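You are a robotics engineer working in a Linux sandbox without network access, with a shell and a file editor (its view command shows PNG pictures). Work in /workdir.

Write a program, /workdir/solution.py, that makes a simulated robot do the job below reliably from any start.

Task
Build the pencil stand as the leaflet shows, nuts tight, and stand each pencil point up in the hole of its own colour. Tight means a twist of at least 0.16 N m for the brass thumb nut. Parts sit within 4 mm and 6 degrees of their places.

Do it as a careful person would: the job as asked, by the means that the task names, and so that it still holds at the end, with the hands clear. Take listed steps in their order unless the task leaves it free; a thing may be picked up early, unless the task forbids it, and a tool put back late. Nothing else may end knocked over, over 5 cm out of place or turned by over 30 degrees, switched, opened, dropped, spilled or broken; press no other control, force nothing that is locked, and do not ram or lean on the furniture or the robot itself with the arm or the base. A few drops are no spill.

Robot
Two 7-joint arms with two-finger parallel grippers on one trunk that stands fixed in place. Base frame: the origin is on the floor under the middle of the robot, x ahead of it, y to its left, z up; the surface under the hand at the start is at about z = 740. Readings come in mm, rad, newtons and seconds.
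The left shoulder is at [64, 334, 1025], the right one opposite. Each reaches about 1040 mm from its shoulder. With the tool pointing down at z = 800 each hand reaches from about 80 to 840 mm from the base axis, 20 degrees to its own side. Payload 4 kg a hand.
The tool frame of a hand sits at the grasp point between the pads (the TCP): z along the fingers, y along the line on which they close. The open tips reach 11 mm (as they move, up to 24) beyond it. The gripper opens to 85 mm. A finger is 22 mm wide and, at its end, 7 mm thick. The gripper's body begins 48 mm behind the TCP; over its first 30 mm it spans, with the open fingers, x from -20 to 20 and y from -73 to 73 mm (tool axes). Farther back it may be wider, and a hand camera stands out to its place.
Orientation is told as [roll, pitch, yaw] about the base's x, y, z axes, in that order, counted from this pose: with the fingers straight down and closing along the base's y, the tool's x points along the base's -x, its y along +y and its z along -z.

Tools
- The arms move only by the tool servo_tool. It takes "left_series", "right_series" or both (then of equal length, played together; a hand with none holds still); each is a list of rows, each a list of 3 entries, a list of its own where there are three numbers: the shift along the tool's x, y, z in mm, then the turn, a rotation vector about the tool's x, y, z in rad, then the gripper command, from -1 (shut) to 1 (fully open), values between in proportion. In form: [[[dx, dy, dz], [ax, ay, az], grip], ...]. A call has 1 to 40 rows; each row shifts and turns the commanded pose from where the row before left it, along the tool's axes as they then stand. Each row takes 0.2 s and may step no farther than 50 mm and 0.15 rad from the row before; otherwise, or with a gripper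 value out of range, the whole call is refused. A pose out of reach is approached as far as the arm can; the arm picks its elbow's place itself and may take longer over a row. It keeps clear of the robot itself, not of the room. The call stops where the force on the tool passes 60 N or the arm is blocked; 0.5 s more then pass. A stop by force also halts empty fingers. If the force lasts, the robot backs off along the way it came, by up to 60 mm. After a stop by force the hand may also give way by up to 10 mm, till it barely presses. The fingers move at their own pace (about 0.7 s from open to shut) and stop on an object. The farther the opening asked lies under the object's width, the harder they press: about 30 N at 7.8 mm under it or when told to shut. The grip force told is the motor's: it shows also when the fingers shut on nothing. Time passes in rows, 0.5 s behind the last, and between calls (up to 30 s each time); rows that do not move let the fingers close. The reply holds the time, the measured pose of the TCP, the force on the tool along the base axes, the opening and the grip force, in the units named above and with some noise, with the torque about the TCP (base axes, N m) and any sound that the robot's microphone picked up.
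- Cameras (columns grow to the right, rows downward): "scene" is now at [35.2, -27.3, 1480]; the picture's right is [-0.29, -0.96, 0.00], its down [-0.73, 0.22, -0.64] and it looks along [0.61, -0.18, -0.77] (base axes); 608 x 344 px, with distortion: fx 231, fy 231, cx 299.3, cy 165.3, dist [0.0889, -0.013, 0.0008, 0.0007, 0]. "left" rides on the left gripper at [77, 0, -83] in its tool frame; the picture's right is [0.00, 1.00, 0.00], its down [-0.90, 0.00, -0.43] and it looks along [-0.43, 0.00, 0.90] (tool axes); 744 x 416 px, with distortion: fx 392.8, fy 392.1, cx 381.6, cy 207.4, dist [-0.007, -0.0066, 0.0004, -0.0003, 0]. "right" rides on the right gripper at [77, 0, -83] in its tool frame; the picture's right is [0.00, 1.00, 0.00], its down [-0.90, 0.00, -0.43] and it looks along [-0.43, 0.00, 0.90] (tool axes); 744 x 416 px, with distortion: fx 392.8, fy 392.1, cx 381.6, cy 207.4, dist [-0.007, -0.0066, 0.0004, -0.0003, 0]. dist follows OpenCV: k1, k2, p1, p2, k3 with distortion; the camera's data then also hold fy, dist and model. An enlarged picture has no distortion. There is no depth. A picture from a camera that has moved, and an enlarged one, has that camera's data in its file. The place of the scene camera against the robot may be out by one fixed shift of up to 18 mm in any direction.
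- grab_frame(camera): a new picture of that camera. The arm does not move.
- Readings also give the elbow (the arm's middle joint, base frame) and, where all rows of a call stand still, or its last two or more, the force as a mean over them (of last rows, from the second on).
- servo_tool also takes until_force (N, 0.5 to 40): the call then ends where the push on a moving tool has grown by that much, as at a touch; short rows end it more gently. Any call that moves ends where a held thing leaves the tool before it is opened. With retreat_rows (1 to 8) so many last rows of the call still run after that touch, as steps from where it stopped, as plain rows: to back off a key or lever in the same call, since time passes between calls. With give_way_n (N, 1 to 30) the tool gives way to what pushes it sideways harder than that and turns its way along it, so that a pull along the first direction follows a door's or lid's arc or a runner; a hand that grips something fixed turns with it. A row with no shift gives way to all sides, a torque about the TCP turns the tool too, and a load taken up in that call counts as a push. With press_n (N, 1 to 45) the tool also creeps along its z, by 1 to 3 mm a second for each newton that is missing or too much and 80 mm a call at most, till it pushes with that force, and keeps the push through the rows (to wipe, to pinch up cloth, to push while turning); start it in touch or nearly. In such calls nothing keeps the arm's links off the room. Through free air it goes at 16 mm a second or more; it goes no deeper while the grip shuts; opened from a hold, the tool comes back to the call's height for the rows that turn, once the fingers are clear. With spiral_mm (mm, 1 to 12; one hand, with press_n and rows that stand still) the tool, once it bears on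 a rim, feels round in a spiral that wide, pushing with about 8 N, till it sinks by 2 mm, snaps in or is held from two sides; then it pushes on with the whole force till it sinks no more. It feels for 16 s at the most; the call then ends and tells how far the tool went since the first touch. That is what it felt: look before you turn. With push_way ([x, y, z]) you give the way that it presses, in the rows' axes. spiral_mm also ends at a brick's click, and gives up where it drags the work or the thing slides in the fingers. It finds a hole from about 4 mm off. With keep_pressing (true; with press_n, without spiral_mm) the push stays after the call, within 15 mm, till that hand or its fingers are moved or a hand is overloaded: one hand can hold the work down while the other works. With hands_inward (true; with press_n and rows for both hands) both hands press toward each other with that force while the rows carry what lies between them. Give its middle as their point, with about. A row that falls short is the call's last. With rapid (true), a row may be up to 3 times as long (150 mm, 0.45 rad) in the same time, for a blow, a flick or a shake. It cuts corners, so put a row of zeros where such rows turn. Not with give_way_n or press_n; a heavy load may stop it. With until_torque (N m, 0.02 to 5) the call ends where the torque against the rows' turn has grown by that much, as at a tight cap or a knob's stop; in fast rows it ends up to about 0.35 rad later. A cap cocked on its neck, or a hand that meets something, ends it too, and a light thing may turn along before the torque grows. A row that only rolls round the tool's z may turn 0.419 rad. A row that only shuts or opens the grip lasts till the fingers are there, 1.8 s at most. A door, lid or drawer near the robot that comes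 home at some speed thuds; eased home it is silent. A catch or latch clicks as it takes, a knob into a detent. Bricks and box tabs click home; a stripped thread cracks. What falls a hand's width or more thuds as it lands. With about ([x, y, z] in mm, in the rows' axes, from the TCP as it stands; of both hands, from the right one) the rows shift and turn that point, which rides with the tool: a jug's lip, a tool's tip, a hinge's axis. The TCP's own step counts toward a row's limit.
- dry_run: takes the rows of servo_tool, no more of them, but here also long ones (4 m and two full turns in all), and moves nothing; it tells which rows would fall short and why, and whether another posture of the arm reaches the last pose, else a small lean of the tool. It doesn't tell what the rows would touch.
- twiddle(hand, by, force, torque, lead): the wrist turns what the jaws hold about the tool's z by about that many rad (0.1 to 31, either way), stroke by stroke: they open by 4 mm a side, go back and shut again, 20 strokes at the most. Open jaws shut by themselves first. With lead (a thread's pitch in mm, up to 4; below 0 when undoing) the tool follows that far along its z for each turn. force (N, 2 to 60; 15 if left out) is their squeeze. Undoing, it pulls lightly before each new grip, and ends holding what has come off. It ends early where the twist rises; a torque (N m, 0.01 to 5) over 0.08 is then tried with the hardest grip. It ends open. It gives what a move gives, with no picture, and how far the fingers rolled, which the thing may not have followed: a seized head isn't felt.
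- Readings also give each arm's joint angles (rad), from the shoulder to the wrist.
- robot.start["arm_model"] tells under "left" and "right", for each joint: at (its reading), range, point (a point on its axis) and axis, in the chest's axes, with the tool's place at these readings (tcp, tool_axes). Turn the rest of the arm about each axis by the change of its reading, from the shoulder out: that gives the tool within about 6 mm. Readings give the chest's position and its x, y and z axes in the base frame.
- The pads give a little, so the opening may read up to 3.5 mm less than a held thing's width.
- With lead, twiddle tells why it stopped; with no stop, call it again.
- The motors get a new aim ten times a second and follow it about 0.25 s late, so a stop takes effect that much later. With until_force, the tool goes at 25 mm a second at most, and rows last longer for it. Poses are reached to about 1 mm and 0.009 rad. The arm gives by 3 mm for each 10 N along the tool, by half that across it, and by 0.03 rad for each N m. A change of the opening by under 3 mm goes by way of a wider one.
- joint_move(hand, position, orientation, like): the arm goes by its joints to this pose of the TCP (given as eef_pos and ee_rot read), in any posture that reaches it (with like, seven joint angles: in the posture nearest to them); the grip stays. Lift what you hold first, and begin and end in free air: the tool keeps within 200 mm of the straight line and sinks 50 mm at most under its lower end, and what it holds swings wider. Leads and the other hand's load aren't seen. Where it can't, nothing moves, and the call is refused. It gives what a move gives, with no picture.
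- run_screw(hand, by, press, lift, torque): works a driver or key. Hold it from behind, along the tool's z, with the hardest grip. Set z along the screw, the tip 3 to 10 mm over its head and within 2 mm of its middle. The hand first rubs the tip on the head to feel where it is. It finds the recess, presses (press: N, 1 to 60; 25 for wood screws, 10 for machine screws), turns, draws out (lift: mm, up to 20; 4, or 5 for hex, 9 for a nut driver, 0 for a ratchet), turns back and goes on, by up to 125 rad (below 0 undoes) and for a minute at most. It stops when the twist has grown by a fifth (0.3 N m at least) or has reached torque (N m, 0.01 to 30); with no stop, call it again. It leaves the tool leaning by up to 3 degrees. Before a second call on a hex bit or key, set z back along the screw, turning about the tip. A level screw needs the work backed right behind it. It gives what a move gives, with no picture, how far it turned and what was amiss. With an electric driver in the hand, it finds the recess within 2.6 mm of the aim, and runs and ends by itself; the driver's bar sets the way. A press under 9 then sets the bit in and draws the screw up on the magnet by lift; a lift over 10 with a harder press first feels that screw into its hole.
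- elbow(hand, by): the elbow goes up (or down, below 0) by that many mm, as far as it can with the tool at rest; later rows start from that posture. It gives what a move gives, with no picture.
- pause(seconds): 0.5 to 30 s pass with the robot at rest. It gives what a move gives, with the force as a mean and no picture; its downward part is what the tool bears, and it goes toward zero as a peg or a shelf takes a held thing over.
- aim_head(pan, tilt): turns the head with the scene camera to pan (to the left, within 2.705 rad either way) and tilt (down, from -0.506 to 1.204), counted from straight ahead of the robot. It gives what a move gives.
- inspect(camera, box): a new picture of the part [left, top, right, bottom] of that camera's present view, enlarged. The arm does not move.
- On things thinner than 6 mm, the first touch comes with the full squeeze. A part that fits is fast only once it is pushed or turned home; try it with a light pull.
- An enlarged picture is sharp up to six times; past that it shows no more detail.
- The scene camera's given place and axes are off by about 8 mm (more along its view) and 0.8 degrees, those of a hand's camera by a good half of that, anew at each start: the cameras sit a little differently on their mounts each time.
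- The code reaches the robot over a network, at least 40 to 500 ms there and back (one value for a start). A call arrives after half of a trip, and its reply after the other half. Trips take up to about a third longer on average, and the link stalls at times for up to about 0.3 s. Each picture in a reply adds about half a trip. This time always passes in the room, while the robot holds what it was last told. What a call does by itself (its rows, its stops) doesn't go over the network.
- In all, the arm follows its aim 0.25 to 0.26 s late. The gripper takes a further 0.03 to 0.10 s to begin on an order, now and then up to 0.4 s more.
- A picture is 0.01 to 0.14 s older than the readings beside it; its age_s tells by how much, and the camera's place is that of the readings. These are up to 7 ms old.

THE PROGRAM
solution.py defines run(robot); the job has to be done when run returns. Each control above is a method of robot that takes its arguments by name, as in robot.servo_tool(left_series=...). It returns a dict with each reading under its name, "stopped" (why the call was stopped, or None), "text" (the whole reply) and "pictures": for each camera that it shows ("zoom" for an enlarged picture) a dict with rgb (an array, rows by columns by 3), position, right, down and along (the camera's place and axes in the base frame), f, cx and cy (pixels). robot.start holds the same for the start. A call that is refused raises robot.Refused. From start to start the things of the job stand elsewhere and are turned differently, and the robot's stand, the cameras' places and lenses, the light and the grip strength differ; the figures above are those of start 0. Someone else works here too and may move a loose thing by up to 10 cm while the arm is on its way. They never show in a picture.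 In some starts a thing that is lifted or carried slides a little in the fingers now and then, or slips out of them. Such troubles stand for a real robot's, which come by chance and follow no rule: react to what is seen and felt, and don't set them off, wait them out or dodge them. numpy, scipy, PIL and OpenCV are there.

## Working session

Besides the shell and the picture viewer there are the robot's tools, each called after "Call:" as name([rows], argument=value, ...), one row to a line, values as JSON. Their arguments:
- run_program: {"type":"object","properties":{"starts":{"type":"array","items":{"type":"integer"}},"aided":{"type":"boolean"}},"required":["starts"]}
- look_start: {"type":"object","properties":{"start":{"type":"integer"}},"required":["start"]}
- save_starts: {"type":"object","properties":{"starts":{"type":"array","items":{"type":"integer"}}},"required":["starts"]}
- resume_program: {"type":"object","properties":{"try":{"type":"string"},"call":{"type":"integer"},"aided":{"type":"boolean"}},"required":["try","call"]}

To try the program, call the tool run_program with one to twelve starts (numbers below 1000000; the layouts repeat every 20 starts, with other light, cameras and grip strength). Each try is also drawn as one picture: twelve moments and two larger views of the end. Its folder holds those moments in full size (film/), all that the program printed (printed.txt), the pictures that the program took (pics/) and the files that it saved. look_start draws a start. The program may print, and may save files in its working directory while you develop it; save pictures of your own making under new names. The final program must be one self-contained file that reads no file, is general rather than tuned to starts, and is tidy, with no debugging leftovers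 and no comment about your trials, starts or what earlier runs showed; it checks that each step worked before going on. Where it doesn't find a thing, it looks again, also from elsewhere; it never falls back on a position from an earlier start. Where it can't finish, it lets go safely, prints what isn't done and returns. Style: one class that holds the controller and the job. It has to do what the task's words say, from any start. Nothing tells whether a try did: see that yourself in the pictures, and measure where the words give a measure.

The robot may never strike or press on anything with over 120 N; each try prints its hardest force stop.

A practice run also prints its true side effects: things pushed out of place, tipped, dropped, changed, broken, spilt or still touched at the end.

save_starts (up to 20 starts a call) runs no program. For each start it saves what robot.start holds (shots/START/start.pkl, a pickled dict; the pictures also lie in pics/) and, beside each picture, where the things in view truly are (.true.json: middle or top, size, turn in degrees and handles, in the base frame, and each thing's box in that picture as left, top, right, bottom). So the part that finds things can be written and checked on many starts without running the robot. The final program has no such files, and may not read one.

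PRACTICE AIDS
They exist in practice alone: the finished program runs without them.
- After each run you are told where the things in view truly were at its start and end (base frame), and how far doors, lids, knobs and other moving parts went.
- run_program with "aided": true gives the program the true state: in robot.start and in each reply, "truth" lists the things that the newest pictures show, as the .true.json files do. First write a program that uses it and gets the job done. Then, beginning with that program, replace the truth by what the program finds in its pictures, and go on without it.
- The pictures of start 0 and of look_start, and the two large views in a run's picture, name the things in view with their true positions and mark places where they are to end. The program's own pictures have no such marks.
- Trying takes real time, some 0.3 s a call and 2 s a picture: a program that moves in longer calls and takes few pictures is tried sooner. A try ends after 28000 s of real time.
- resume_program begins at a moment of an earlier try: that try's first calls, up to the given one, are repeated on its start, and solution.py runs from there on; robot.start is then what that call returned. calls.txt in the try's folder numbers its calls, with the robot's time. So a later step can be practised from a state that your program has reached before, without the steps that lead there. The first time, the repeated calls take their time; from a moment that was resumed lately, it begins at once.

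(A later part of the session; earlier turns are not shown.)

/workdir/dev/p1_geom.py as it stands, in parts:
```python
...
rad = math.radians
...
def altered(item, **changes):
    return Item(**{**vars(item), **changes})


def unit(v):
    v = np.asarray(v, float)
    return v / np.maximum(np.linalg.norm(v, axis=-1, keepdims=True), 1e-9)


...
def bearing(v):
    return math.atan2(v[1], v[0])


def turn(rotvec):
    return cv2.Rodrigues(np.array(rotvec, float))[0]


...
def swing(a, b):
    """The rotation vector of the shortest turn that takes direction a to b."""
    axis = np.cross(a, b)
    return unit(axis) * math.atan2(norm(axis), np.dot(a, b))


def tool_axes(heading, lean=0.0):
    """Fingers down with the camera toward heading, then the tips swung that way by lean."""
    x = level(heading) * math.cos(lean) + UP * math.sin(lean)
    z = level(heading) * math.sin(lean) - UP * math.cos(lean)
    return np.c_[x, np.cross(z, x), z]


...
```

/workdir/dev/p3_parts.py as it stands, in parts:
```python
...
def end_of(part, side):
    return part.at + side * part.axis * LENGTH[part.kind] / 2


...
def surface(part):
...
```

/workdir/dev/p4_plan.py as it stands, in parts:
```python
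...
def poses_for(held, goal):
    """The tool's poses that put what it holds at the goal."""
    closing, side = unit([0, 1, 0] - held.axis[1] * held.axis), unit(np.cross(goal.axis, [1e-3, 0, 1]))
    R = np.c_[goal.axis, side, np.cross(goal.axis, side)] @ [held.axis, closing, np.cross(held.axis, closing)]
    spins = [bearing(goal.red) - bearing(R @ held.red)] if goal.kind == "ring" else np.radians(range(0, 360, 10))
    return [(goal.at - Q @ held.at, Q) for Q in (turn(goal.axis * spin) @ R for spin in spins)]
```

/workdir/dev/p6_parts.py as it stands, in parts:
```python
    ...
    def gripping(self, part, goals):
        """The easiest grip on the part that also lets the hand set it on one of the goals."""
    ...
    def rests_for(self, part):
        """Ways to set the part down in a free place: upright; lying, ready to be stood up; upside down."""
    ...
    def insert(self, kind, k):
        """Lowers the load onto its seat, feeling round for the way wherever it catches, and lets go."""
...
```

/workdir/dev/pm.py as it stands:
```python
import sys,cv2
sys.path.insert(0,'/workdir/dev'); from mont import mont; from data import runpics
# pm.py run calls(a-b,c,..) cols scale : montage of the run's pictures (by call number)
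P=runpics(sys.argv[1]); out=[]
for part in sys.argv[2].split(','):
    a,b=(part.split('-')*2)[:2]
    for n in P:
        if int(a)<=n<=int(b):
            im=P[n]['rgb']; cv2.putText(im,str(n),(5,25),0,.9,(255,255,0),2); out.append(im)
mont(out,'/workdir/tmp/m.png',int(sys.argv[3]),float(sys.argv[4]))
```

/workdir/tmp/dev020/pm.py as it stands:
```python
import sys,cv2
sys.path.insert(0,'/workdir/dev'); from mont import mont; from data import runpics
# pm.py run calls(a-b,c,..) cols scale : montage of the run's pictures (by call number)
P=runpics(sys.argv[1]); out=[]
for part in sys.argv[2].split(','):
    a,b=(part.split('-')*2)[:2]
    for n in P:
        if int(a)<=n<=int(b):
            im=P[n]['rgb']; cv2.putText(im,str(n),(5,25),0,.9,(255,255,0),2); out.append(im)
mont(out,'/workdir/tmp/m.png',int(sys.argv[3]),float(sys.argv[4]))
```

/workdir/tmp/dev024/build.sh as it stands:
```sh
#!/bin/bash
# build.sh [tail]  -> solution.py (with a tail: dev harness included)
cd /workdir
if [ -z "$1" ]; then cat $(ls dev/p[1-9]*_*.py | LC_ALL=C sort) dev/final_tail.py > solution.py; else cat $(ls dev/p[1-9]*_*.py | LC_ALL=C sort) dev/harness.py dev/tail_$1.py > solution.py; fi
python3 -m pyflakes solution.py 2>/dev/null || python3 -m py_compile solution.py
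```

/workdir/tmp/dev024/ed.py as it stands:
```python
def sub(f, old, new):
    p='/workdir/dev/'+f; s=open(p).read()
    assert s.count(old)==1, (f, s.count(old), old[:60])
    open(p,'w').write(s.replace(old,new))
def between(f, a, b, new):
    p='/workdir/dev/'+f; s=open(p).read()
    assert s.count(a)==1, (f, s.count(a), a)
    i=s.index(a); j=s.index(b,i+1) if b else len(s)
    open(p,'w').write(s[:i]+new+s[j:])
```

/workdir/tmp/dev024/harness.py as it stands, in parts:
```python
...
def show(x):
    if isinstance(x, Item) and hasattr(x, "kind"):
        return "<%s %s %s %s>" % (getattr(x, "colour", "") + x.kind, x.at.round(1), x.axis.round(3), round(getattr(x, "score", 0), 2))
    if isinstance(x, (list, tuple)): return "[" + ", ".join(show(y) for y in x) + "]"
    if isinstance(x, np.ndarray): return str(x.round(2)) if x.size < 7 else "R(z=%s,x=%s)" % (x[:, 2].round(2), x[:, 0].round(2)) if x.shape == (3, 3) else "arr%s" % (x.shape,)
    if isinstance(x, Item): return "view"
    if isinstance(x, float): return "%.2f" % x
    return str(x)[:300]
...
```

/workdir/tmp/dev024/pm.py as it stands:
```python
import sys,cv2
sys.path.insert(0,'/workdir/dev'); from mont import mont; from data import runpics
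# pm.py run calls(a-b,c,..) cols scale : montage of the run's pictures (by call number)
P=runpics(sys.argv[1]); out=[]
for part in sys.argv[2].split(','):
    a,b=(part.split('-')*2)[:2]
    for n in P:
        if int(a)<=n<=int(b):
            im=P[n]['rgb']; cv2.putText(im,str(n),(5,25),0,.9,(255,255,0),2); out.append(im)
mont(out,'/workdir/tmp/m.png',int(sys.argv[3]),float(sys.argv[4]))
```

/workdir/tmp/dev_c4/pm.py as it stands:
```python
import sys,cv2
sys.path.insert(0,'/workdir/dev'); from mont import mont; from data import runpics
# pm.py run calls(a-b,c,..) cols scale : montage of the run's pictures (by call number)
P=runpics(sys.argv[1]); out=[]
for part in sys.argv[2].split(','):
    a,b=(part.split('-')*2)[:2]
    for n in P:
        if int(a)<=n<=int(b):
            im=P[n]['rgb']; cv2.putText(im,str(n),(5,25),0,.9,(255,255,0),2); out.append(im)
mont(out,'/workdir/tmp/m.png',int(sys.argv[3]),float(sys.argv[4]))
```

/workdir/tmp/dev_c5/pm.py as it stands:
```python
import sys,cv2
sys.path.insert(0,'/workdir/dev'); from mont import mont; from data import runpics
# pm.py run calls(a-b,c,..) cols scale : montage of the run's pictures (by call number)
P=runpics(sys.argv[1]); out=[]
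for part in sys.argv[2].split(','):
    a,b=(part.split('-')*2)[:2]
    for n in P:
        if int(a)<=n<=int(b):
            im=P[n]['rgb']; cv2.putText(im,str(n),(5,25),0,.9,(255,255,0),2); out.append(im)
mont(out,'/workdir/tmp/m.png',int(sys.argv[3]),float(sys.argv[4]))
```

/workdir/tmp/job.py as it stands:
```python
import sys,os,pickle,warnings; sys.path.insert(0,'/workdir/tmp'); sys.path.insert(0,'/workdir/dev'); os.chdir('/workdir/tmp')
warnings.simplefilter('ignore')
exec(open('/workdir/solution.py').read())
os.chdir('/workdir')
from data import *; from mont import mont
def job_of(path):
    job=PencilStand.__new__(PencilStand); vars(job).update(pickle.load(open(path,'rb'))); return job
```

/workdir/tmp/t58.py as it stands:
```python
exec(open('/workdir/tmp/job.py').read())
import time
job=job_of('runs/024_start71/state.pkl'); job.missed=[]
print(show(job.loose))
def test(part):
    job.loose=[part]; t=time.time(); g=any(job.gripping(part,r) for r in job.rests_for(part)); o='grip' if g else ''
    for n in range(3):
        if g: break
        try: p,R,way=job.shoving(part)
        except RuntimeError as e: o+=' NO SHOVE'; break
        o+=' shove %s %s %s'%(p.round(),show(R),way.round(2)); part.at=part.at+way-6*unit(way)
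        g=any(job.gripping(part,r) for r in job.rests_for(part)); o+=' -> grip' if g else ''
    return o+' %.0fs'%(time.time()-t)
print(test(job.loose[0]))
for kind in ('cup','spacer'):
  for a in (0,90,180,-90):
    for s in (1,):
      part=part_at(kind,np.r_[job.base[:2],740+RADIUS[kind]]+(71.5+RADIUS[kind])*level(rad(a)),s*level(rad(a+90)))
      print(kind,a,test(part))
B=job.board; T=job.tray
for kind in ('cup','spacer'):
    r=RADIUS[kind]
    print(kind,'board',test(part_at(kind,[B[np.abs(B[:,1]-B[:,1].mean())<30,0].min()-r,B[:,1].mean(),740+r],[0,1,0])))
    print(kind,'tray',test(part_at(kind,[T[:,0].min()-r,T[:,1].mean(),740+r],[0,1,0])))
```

View /workdir/tmp/m.png

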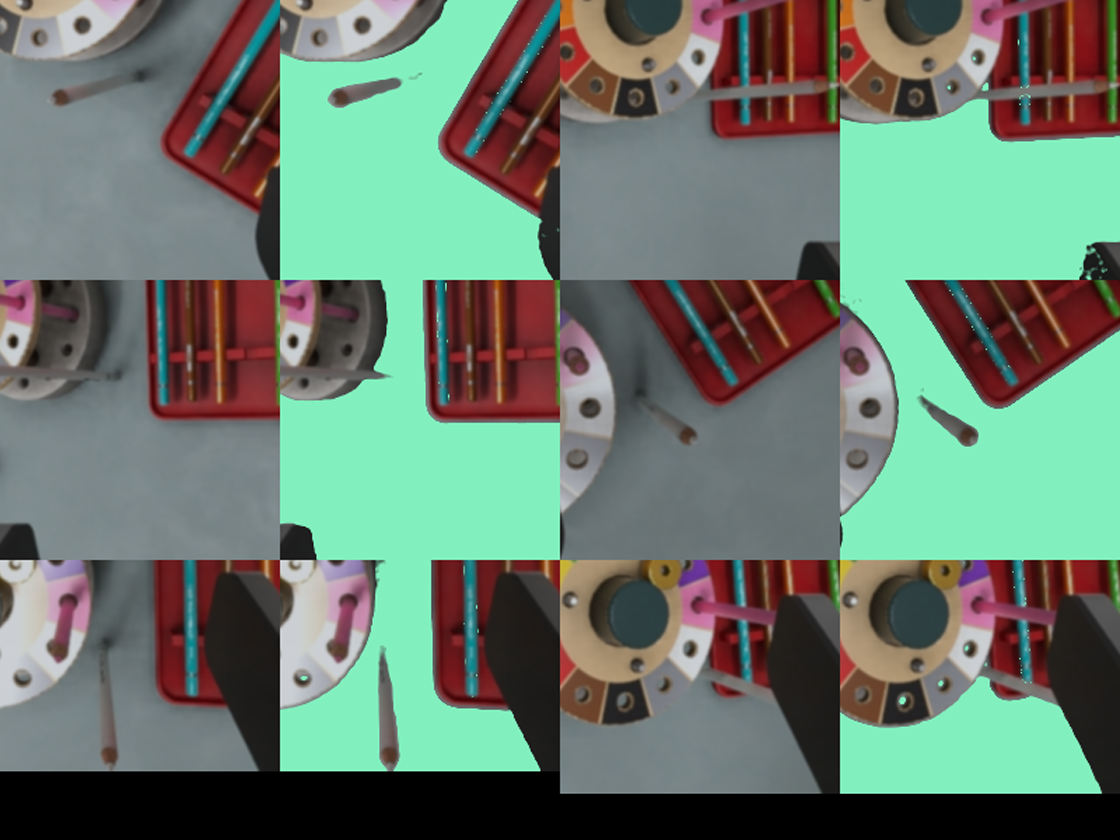

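```bash
cd /workdir; cat > tmp/t65.py <<'E'
exec(open('/workdir/tmp/job.py').read())
import time
job=job_of('runs/026_start68/state_532.pkl'); job.missed=[]
print(show(job.loose), job.base)
im=np.full((500,600,3),255,np.uint8)
def dots(P,c):
    for p in P: cv2.circle(im,(int(300-(p[1]+110)*1.5),int(250-(p[0]-720)*1.5)),1,c,-1)
dots(job.board,(200,160,90)); dots(job.tray,(200,0,0)); dots(job.leaflet[job.leaflet[:,2]<760],(0,0,255)); dots(job.felt,(255,0,255))
for p in job.built: dots(surface(p),(120,120,120))
for p in job.loose: dots(surface(p),(0,120,120))
cv2.imwrite('tmp/m2.png',im[...,::-1])
E
python3 tmp/t65.py; python3 dev/pm.py runs/026_start68 366-370 3 0.55; python3 -c "
import cv2,numpy as np
a=cv2.imread('tmp/m.png');b=cv2.imread('tmp/m2.png');c=np.zeros((a.shape[0]+500,a.shape[1],3),np.uint8);c[:a.shape[0]]=a;c[a.shape[0]:,:600]=b;cv2.imwrite('tmp/m.png',c)"
```

```text
[<cup [ 734.1 -108.2  762.1] [0.196 0.98  0.033] 0.47>, <nut [369.1 -46.8 750.5] [-0.006 -0.025  1.   ] 0.49>, <nut [ 445.4 -137.9  750.2] [ 0.005 -0.026  1.   ] 0.47>] [ 645.73035319 -185.71623936  766.7078295     0.42364474]
```

View /workdir/tmp/m.png

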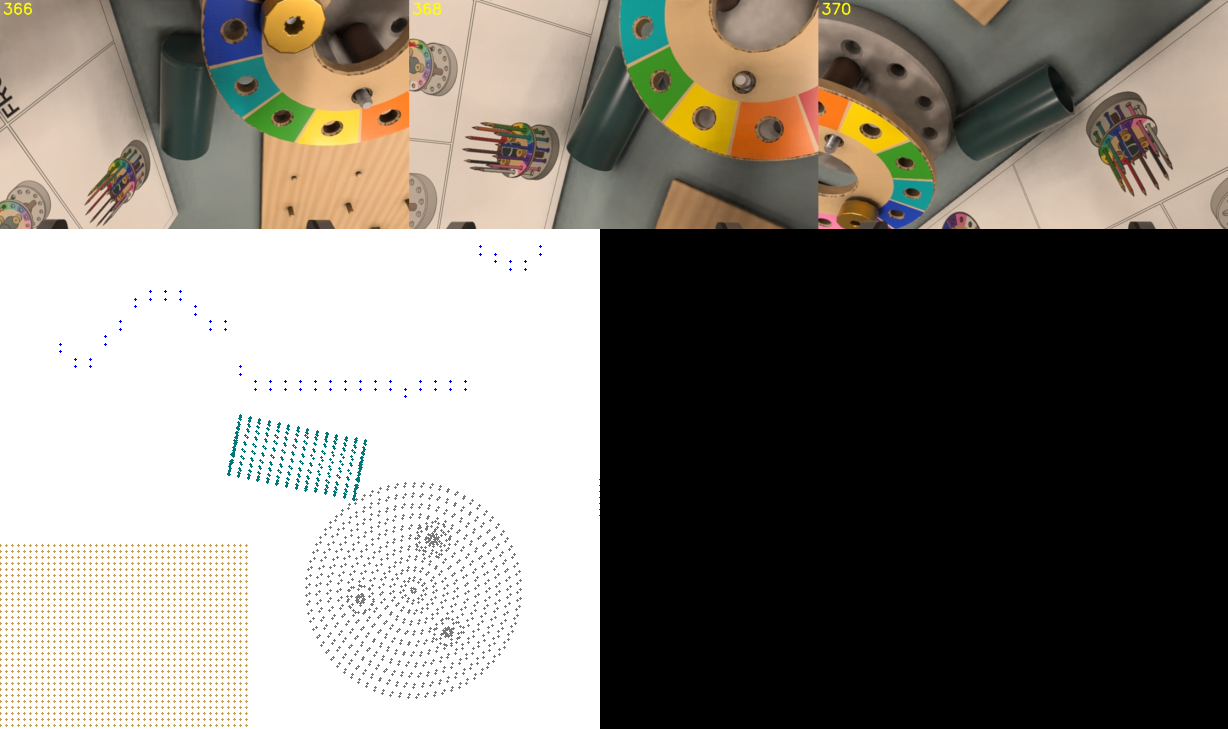

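```bash
cd /workdir; cat > tmp/e3.py <<'E'
import sys; sys.path.insert(0,'/workdir/dev')
from ed import *
between('p4_plan.py','    down, bites = {"spacer"','def poses_for(','''    down, bites = {"spacer": (12, (12, 6)), "nut": (5, (4, 2, 0)), "cup": (5, (6, 3))}[part.kind]
    asides, rolls = (0, -4, 4, -8, 8) if part.kind == "nut" and part.axis[2] < 0.5 else (0,), (0,)
    if abs(part.axis[2]) < 0.995 and part.kind != "nut":
        down, bites, rolls = 28 if part.kind == "cup" else 16, (10, 7, 4, 2), (0, -12, 12, -24, 24)
    for side in (1, -1) if part.kind == "spacer" and part.axis[2] < 0.5 else (1,):
        top = altered(part, axis=side * part.axis)
        for heading, lean in product(range(0, 360, 15), range(-60, 61, 5)):
            R = tool_axes(bearing(top.axis) + rad(heading), rad(lean))
            skew = math.acos(np.clip(-R[:, 2] @ top.axis, -1, 1))
            if abs(R[:, 1] @ top.axis) < 0.1 and (skew < rad(141) or part.kind == "nut"):
                R = turn(swing(R[:, 1], unit(R[:, 1] - top.axis * (R[:, 1] @ top.axis)))) @ R
                for bite, aside, roll in product(bites, asides, rolls):
                    cost = 50 * (skew if top.axis[2] > -0.5 else math.pi - skew) + 3 * (bites[0] - bite + abs(aside) + abs(roll))
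                    Q = turn(top.axis * rad(roll)) @ R
                    yield cost, end_of(top, 1) - down * top.axis + Q @ [aside, 0, bite - tip], Q, top


''')
E
python3 tmp/e3.py; dev/build.sh full; cat >> tmp/t65.py <<'E'
exec('def test'+open('tmp/t58.py').read().split('def test')[1].split('print(test')[0])
cup=job.loose[0]
for r in job.rests_for(cup): t=time.time(); print(show(job.gripping(cup,r)),time.time()-t)
E
python3 tmp/t65.py; timeout 500 python3 tmp/t58.py
```

```text
[<cup [ 734.1 -108.2  762.1] [0.196 0.98  0.033] 0.47>, <nut [369.1 -46.8 750.5] [-0.006 -0.025  1.   ] 0.49>, <nut [ 445.4 -137.9  750.2] [ 0.005 -0.026  1.   ] 0.47>] [ 645.73035319 -185.71623936  766.7078295     0.42364474]
[[732.79 -86.5  775.27], R(z=[ 0.27 -0.49 -0.83],x=[ 0.36  0.85 -0.38]), 52.00, <cup [ 734.1 -108.2  762.1] [0.196 0.98  0.033] 0.47>] 1.2461695671081543
[[734.69 -92.41 774.57], R(z=[ 0.19 -0.13 -0.97],x=[ 0.22  0.97 -0.08]), 52.00, <cup [ 734.1 -108.2  762.1] [0.196 0.98  0.033] 0.47>] 0.44182372093200684
None 3.573399305343628
[<cup [ 618.8 -272.8  760.9] [-0.312  0.95  -0.015] 0.78>]
grip 12s
cup 0  shove [ 583. -309.  767.] R(z=[ 0. -0. -1.],x=[ 0.77 -0.64  0.  ]) [38.57 45.96  0.  ] -> grip 31s
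cup 90  shove [ 587. -148.  767.] R(z=[ 0.  0. -1.],x=[0. 1. 0.]) [-120.    0.    0.] -> grip 7s
cup 180  shove [ 434. -313.  767.] R(z=[ 0.  0. -1.],x=[0.94 0.34 0.  ]) [-41.04 112.76   0.  ] -> grip 20s
cup -90  shove [ 579. -322.  783.] R(z=[ 0. -0. -1.],x=[ 0.34 -0.94  0.  ]) [-112.76  -41.04    0.  ] -> grip 8s
spacer 0  shove [ 593. -290.  769.] R(z=[-0.26  0.22 -0.94],x=[ 0.72 -0.6  -0.34]) [38.57 45.96  0.  ] -> grip 10s
spacer 90  shove [ 560. -143.  768.] R(z=[-0.   -0.64 -0.77],x=[ 0.    0.77 -0.64]) [-120.    0.    0.] -> grip 5s
spacer 180  shove [ 426. -184.  768.] R(z=[ 0.27 -0.58 -0.77],x=[-0.32  0.69 -0.64]) [-20.52 -56.38   0.  ] -> grip 26s
spacer -90  shove [ 551. -335.  777.] R(z=[ 0.    0.34 -0.94],x=[-0.   -0.94 -0.34]) [-120.    0.    0.] -> grip 7s
cup board grip 0s
cup tray grip 0s
spacer board grip 2s
spacer tray grip 0s
```

```bash
cd /workdir; ls; ls dev; wc -l dev/p*.py solution.py; cat dev/build.sh
```

```text
__pycache__
dev
pics
runs
shots
solution.py
start0
tmp
base.py
build.sh
ctl0.py
data.py
ed.py
final_tail.py
harness.py
kin.py
lg.py
lib.py
mont.py
p1_geom.py
p2_vision.py
p3_parts.py
p3b_pencils.py
p4_plan.py
p5_job.py
p6_parts.py
p7_pencils.py
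p8_top.py
pm.py
survey_run.py
tail_chaos.py
tail_flip.py
tail_full.py
tail_nut.py
tail_parts.py
tail_pen.py
tail_resume.py
tail_survey.py
vis0.py
   132 dev/p1_geom.py
   227 dev/p2_vision.py
   299 dev/p3_parts.py
   155 dev/p3b_pencils.py
    75 dev/p4_plan.py
   404 dev/p5_job.py
   287 dev/p6_parts.py
   181 dev/p7_pencils.py
    76 dev/p8_top.py
    10 dev/pm.py
  1893 solution.py
  3739 total
#!/bin/bash
# build.sh [tail]  -> solution.py (with a tail: dev harness included)
cd /workdir
if [ -z "$1" ]; then cat $(ls dev/p[1-9]*_*.py | LC_ALL=C sort) dev/final_tail.py > solution.py; else cat $(ls dev/p[1-9]*_*.py | LC_ALL=C sort) dev/harness.py dev/tail_$1.py > solution.py; fi
python3 -m pyflakes solution.py 2>/dev/null || python3 -m py_compile solution.py
```

```bash
cd /workdir; cat dev/p1_geom.py dev/p2_vision.py
```

```text
import math
from contextlib import suppress
from itertools import product
from operator import itemgetter
from types import SimpleNamespace as Item

import cv2
import numpy as np
from scipy import ndimage
from scipy.optimize import least_squares, linear_sum_assignment
from scipy.spatial import cKDTree
from scipy.spatial.transform import Rotation

rad = math.radians
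UP = np.array([0.0, 0.0, 1.0])
HANDS = ("left", "right")
TABLE, SIDE_ROOM = 740.0, 770.0
UPPER_ARM, FOREARM, WRIST = 420.8, 314.5, 309.5
CAMERA_AT = np.array([77.0, 0.0, -83.0])
CAMERA_AXES = np.array([[0, -0.903, -0.43], [1, 0, 0], [0, -0.43, 0.903]])
SIGHTLINE = np.array([-0.334, 0.0, 0.943])
TABLE_COLOUR, KEY_COLOUR = np.float32([120, 132, 134]), np.float32([130, 240, 190])
HOLE_CIRCLE, HOLE_RADIUS, STUD_CIRCLE = 56.0, 4.65, 36.0
BASE_TOP = 766.0
RADIUS = {"base": 71.5, "stud": 3.0, "spacer": 9.0, "ring": 69.5, "nut": 11.5, "cup": 20.0, "pencil": 3.8}
LENGTH = {"base": 26.0, "stud": 66.0, "spacer": 50.0, "ring": 8.0, "nut": 10.0, "cup": 85.0, "pencil": 175.0}
WIDTH = {"spacer": 18.0, "ring": 51.0, "nut": 23.0, "cup": 40.0, "pencil": 7.6}
NUT_COLLAR, NUT_PITCH, NUT_TORQUE = 4.0, 1.0, 0.22
PENCIL_CONE, POCKET_DEPTH = 13.0, 10.0
STEPS = [(kind, k) for kind, count in (("base", 1), ("spacer", 3), ("ring", 1), ("nut", 3), ("cup", 1), ("pencil", 12))
         for k in range(count)]
SWERVES = (0, 20, -20)
NUDGES = np.array([[x, y, 0] for x, y in ((0, 0), (0, 0), (-1.8, 0), (1.8, 0), (0, 1.8), (0, -1.8),
                                          (-2, 2), (2, -2), (-2, -2), (2, 2))])
CHAMFER = {"base": 2.0, "ring": 1.2}
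PAINTS = {"red": (171, 40, 40), "orange": (196, 108, 30), "yellow": (195, 170, 25), "green": (55, 125, 40),
          "teal": (35, 130, 135), "blue": (45, 70, 160), "purple": (108, 68, 150), "pink": (204, 126, 165),
          "white": (205, 203, 205), "grey": (128, 130, 135), "black": (45, 42, 42), "brown": (110, 70, 45)}
WOOD = (160, 115, 90)
LACQUERS = {"red": (151, 19, 20), "orange": (177, 85, 16), "yellow": (157, 126, 9), "green": (66, 148, 44),
            "teal": (17, 147, 156), "blue": (36, 63, 171), "purple": (99, 40, 141), "pink": (172, 89, 121),
            "white": (156, 149, 147), "grey": (114, 113, 120), "black": (30, 22, 24), "brown": (105, 58, 26)}


def name_of(kind, k):
    return f"the {list(PAINTS)[k]} pencil" if kind == "pencil" else f"{kind} {k + 1}"


def altered(item, **changes):
    return Item(**{**vars(item), **changes})


def unit(v):
    v = np.asarray(v, float)
    return v / np.maximum(np.linalg.norm(v, axis=-1, keepdims=True), 1e-9)


def norm(v):
    return float(np.linalg.norm(v))


def wrap(angle, period=2 * math.pi):
    return (angle + period / 2) % period - period / 2


def level(angle):
    return np.array([math.cos(angle), math.sin(angle), 0.0])


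def bearing(v):
    return math.atan2(v[1], v[0])


def turn(rotvec):
    return cv2.Rodrigues(np.array(rotvec, float))[0]


def turn_of(R):
    return Rotation.from_matrix(R).as_rotvec()


def swing(a, b):
    """The rotation vector of the shortest turn that takes direction a to b."""
    axis = np.cross(a, b)
    return unit(axis) * math.atan2(norm(axis), np.dot(a, b))


def tool_axes(heading, lean=0.0):
    """Fingers down with the camera toward heading, then the tips swung that way by lean."""
    x = level(heading) * math.cos(lean) + UP * math.sin(lean)
    z = level(heading) * math.sin(lean) - UP * math.cos(lean)
    return np.c_[x, np.cross(z, x), z]


def wrist_distance(shoulder, p, R):
    return norm(p - WRIST * R[:, 2] - shoulder)


def roll_of(shoulder, p, R):
    """The hand's roll, counted from the posture with the camera facing away from the shoulder."""
    plain = turn(swing(-UP, R[:, 2])) @ tool_axes(bearing(p - WRIST * R[:, 2] - shoulder))
    return math.atan2(R[:, 0] @ plain[:, 1], R[:, 0] @ plain[:, 0])


def arm_of(shoulder, p, R):
    """With the elbow up: the span from shoulder to wrist, the elbow's axis and the forearm's direction."""
    span = p - WRIST * R[:, 2] - shoulder
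    d, side = norm(span), unit([-span[1], span[0], 0])
    bend = math.acos(np.clip((FOREARM ** 2 + d * d - UPPER_ARM ** 2) / (2 * FOREARM * d), -1, 1))
    return span, side, turn(side * bend) @ span / d


def leeway(shoulder, p, R):
    """How far (mm) a pose lies within the arm's length and the wrist's utmost bend."""
    span, _, forearm = arm_of(shoulder, p, R)
    return min(729 - norm(span), 200 * (R[:, 2] @ forearm + 0.46))


def reach(shoulder, p, R):
    """How far (mm) a pose lies within the easy reach of an arm with its elbow up and its wrist bent down."""
    span, side, forearm = arm_of(shoulder, p, R)
    wrist = (shoulder + span)[:2]
    return min(729 - norm(span), norm(span) - 280, (span - FOREARM * forearm) @ np.cross(side, UP) - 115,
               200 * (R[:, 2] @ np.cross(side, forearm) - 0.2), 200 * (R[:, 2] @ forearm + 0.35),
               200 * (rad(140) - abs(roll_of(shoulder, p, R))), norm(wrist * [1, 0.7]) - 200,
               norm(wrist - shoulder[:2] * [1, -1]) - 235, SIDE_ROOM - abs(wrist[1]))


def strain(shoulder, p, R):
    """A cost that grows as the hand leans and rolls."""
    return 60 * (1 + R[2, 2]) + 8 * abs(roll_of(shoulder, p, R))

# Pictures. A view is one picture with its camera's place and the camera's shared corrections.

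def plain_camera():
    return Item(mount=np.zeros(6), bias=np.zeros(3), gain=np.ones(3, np.float32))


def make_view(picture, camera, distance=400.0, gap=85.0):
    u, _, vt = np.linalg.svd(np.c_[picture["right"], picture["down"], picture["along"]])
    view = Item(image=cv2.GaussianBlur(picture["rgb"].astype(np.float32), (0, 0), 0.9), camera=camera,
                place=np.array(picture["position"], float), axes=u @ vt, f=picture["f"], distance=distance,
                middle=np.array([picture["cx"], picture["cy"]]), clear=np.ones(picture["rgb"].shape[:2], np.uint8))
    tool = view.axes @ CAMERA_AXES.T
    fingers = list(zip(*hand_boxes(gap)))[:8]
    return covered(view, [view.place + (middle - CAMERA_AT + (half + 1.5) * CORNERS) @ tool.T for middle, half in fingers])


def eye(view):
    return view.place + view.camera.bias + view.axes @ view.camera.mount[:3]


def sight(view):
    return view.axes @ turn(view.camera.mount[3:] / 1000)


def project(view, points):
    q = (points - eye(view)) @ sight(view)
    return q[..., :2] / np.maximum(q[..., 2:], 1.0) * view.f + view.middle


def ray(view, pixels):
    q = (np.asarray(pixels, float) - view.middle) / view.f
    return np.concatenate([q, np.ones_like(q[..., :1])], -1) @ sight(view).T


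def at_height(view, pixels, z):
    d = ray(view, pixels)
    return eye(view) + d * (z - eye(view)[2]) / np.minimum(d[..., 2:], -0.01)


def inside(view, pixels, margin=1):
    size = np.array(view.image.shape[1::-1])
    return np.all((pixels >= margin) & (pixels <= size - 1 - margin), -1)


def sample(image, pixels):
    grid = pixels.reshape(-1, pixels.shape[-2], 2).astype(np.float32)
    values = cv2.remap(image, grid, None, cv2.INTER_LINEAR, borderMode=cv2.BORDER_REPLICATE)
    return values.reshape(pixels.shape[:-1] + image.shape[2:])


def shows(view, pixels, margin=1):
    """Which of the pixels lie in the picture and are not covered."""
    return inside(view, pixels, margin) * sample(view.clear, pixels)


def covered(view, bodies):
    """The view with the pictures of these convex bodies (each given by its points) marked as covered."""
    clear = view.clear.copy()
    for points in bodies:
        cv2.fillConvexPoly(clear, cv2.convexHull(np.int32(project(view, points))), 0)
    return altered(view, clear=clear)


def balanced(view):
    return view.image * view.camera.gain


def table_colour(view):
    """The colour of the commonest tint in the picture."""
    colours = view.image[::4, ::4].reshape(-1, 3)
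    colours = colours[colours.min(1) > 60]
    tint = np.log(colours[:, [0, 2]] / colours[:, 1:2])
    counts, red, blue = np.histogram2d(*tint.T, bins=60, range=[[-0.3, 0.3]] * 2)
    i, j = np.unravel_index(cv2.GaussianBlur(counts, (0, 0), 1.5).argmax(), counts.shape)
    return np.median(colours[np.hypot(tint[:, 0] - red[i] - 0.005, tint[:, 1] - blue[j] - 0.005) < 0.03], 0)


def floor_plan(centre, half, step):
    """A level grid of points; its columns run along x and its rows along y."""
    x, y = np.meshgrid(*[np.arange(-h, h + step / 2, step) for h in np.broadcast_to(half, 2)])
    return np.stack([x, y, 0 * x], -1) + centre


def around(centre, radius, angles):
    angles = np.asarray(angles, float)
    return centre + radius * np.stack([np.cos(angles), np.sin(angles), 0 * angles], -1)


def circles(centres, radius, count=20):
    """Points and tangents of level circles."""
    angles = np.arange(count) * 2 * math.pi / count
    points = around(np.reshape(centres, (-1, 1, 3)), radius, angles)
    return points.reshape(-1, 3), np.tile(around(0, 1, angles + math.pi / 2), (len(points), 1))


def find_edges(view, points, tangents, reach, strength):
    """Searches across an outline, within reach (mm), for the best edge at each point."""
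    pixels = project(view, points)
    along = unit(project(view, points + 0.1 * tangents) - pixels)
    outward = np.c_[-along[:, 1], along[:, 0]]
    scale = view.f / norm(points.mean(0) - eye(view))
    steps = np.arange(-reach * scale - 2, reach * scale + 2.5, 0.5)
    profile = sample(balanced(view), pixels[:, None] + outward[:, None] * steps[:, None])
    score = strength(profile[:, :-4], profile[:, 4:]) * np.exp(-0.3 * (steps[2:-2] / steps[0]) ** 2)
    k, i = score[:, 1:-1].argmax(1) + 1, np.arange(len(points))
    a, b, c = score[i, k - 1], score[i, k], score[i, k + 1]
    shift = steps[k + 2] + np.clip((a - c) / (4 * np.minimum(a - 2 * b + c, -1e-6)), -0.5, 0.5)
    visible = shows(view, pixels, 3)
    return pixels + outward * shift[:, None], outward / scale, np.clip(b / 12, 0, 1) * (b >= np.maximum(a, c)) * visible, visible


def contrast(inner, outer):
    return np.linalg.norm(outer - inner, axis=-1) / 1.7


def darker_inside(inner, outer):
    return (outer - inner).mean(-1)


def fit_outline(views, outline, guess, slack, reaches, strength=contrast, camera=None):
    """Fits outline(x, view) to the edges in the views; with camera, its mount is fitted too.

    Returns x and the share of the visible outline that lies on an edge."""
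    n = len(guess)
    x = np.r_[guess, camera.mount if camera else []]
    prior, slack = x.copy(), np.r_[slack, [5.0] * 3 + [10.0] * 3 if camera else []]

    def misses(x):
        if camera:
            camera.mount = x[n:].copy()
        return np.concatenate([((project(v, outline(x[:n], v)[0]) - found) * outward).sum(1)
                               for v, (found, outward, *_) in zip(views, edges)])

    for reach in reaches:
        edges = [find_edges(v, *outline(x[:n], v), reach, strength) for v in views]
        weight, soft = np.concatenate([e[2] for e in edges]), max(reach / 4, 0.2)
        for _ in range(3):
            miss = misses(x)
            slope = np.stack([(misses(x + 1e-3 * d) - miss) / 1e-3 for d in np.eye(len(x))], 1)
            trust = weight / (soft ** 2 + miss ** 2)
            x = x - np.linalg.solve(slope.T * trust @ slope + np.diag(slack ** -2.0),
                                    slope.T @ (trust * miss) + (x - prior) / slack ** 2)
        miss = misses(x)
    return x[:n], float(weight @ (np.abs(miss) < 0.6) / max(sum(e[3].sum() for e in edges), 0.3 * len(miss)))


# The base and the ring. A wheel's pose is x, y, z of its top and the angle of its first (red) hole.

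def holes_of(wheel):
    return around(wheel[:3], HOLE_CIRCLE, wheel[3] - np.arange(12) * math.pi / 6)


def studs_of(wheel):
    return around(wheel[:3], STUD_CIRCLE, wheel[3] - math.pi / 4 - np.arange(3) * 2 * math.pi / 3)


def without_glare(image, step):
    return image - cv2.GaussianBlur(image.mean(2), (0, 0), 4 / step)[..., None]


def wheel_pattern(kind, angle, step):
    grid = floor_plan(np.zeros(3), step * math.ceil(68 / step), step)
    radius = np.linalg.norm(grid, axis=-1)
    sector = np.round((angle - np.arctan2(grid[..., 1], grid[..., 0])) * 6 / math.pi).astype(int) % 12
    pattern = np.array(list(PAINTS.values()) if kind == "ring" else [(170, 165, 160)] * 12, np.float32)[sector]
    pattern[np.linalg.norm(grid - holes_of(np.r_[0, 0, 0, angle])[sector], axis=-1) < 5] = (85, 75, 65)
    return without_glare(cv2.GaussianBlur(pattern, (0, 0), 0.7), step), np.float32((radius > 46) & (radius < 66))


def match_wheel(view, kind, centre, half, step, angles):
    """The best match of the wheel's pattern within half (mm) of centre: its score and pose."""
    edge = math.ceil(68 / step)
    grid = floor_plan(np.asarray(centre, float), np.add(half, edge * step), step)
    pixels = project(view, grid)
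    plan = sample(cv2.GaussianBlur(balanced(view), (0, 0), 0.3 * step * view.f / norm(eye(view) - centre)), pixels)
    plan = without_glare(plan, step) * inside(view, pixels)[..., None]
    band = wheel_pattern(kind, 0, step)[1]
    spread = sum(cv2.matchTemplate(c * c, band, cv2.TM_CCORR) - cv2.matchTemplate(c, band, cv2.TM_CCORR) ** 2 / band.sum()
                 for c in cv2.split(plan))
    best = -1.0, None
    for angle in angles:
        pattern = wheel_pattern(kind, angle, step)[0]
        pattern = (pattern - pattern[band > 0].mean(0)) * band[..., None]
        score = cv2.matchTemplate(plan, pattern / norm(pattern), cv2.TM_CCORR) / np.sqrt(np.abs(spread) + 50 * band.sum())
        i, j = np.unravel_index(score.argmax(), score.shape)
        if score[i, j] > best[0]:
            best = float(score[i, j]), np.r_[grid[i + edge, j + edge], angle]
    return best


def find_wheel(view, kind, centre, half):
    angles = np.arange(0, 360, 10) if kind == "ring" else np.arange(0, 30, 3)
    _, wheel = match_wheel(view, kind, centre, half, 2.5, np.radians(angles))
    return match_wheel(view, kind, wheel[:3], 5, 1.0, wheel[3] + np.radians(np.arange(-7, 8)))


def fit_wheel_edges(views, kind, wheel, slack, camera=None, reaches=(1.5, 1, 0.6, 0.6)):
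    """Fits a wheel's pose, which may go on with its tilts about x and y, to the edges of its holes."""
    def outline(x, view):
        points, tangents = circles(holes_of(x) - UP * CHAMFER[kind], HOLE_RADIUS)
        if kind == "ring":
            points, tangents = [np.vstack(pair) for pair in zip((points, tangents), circles(x[:3], 45.0, 120))]
        tilt = turn(np.r_[x[4:], 0, 0, 0][:3])
        return x[:3] + (points - x[:3]) @ tilt.T, tangents @ tilt.T

    return fit_outline(views, outline, wheel, slack, reaches, contrast if kind == "ring" else darker_inside, camera)


def fit_camera(views, base, known=False):
    """Fits the mount of the views' camera together with the base's pose; a known pose keeps its height and angle."""
    camera, first, slack = views[0].camera, base, [20.0, 20.0, 0.01, 0.003] if known else [20.0, 20.0, 5.0, 1.0]

    def misses(x):
        camera.mount = x[4:].copy()
        return np.concatenate([(project(v, holes_of(x)) - s).ravel() for v, s in zip(views, seen)]
                              + [(x[:4] - first) / slack, x[4:] / 3])

    for half in (25, 6):
        sightings = [find_wheel(v, "base", base[:3], half)[1] for v in views]
        first = first if known else sightings[0]
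        seen = [project(v, holes_of(np.r_[s[:3], first[3] + wrap(s[3] - first[3], math.pi / 6)]))
                for v, s in zip(views, sightings)]
        rough = least_squares(misses, np.r_[first, camera.mount]).x
        camera.mount = rough[4:]
        base, share = fit_wheel_edges(views, "base", rough[:4], slack, camera)
    return base, share
```

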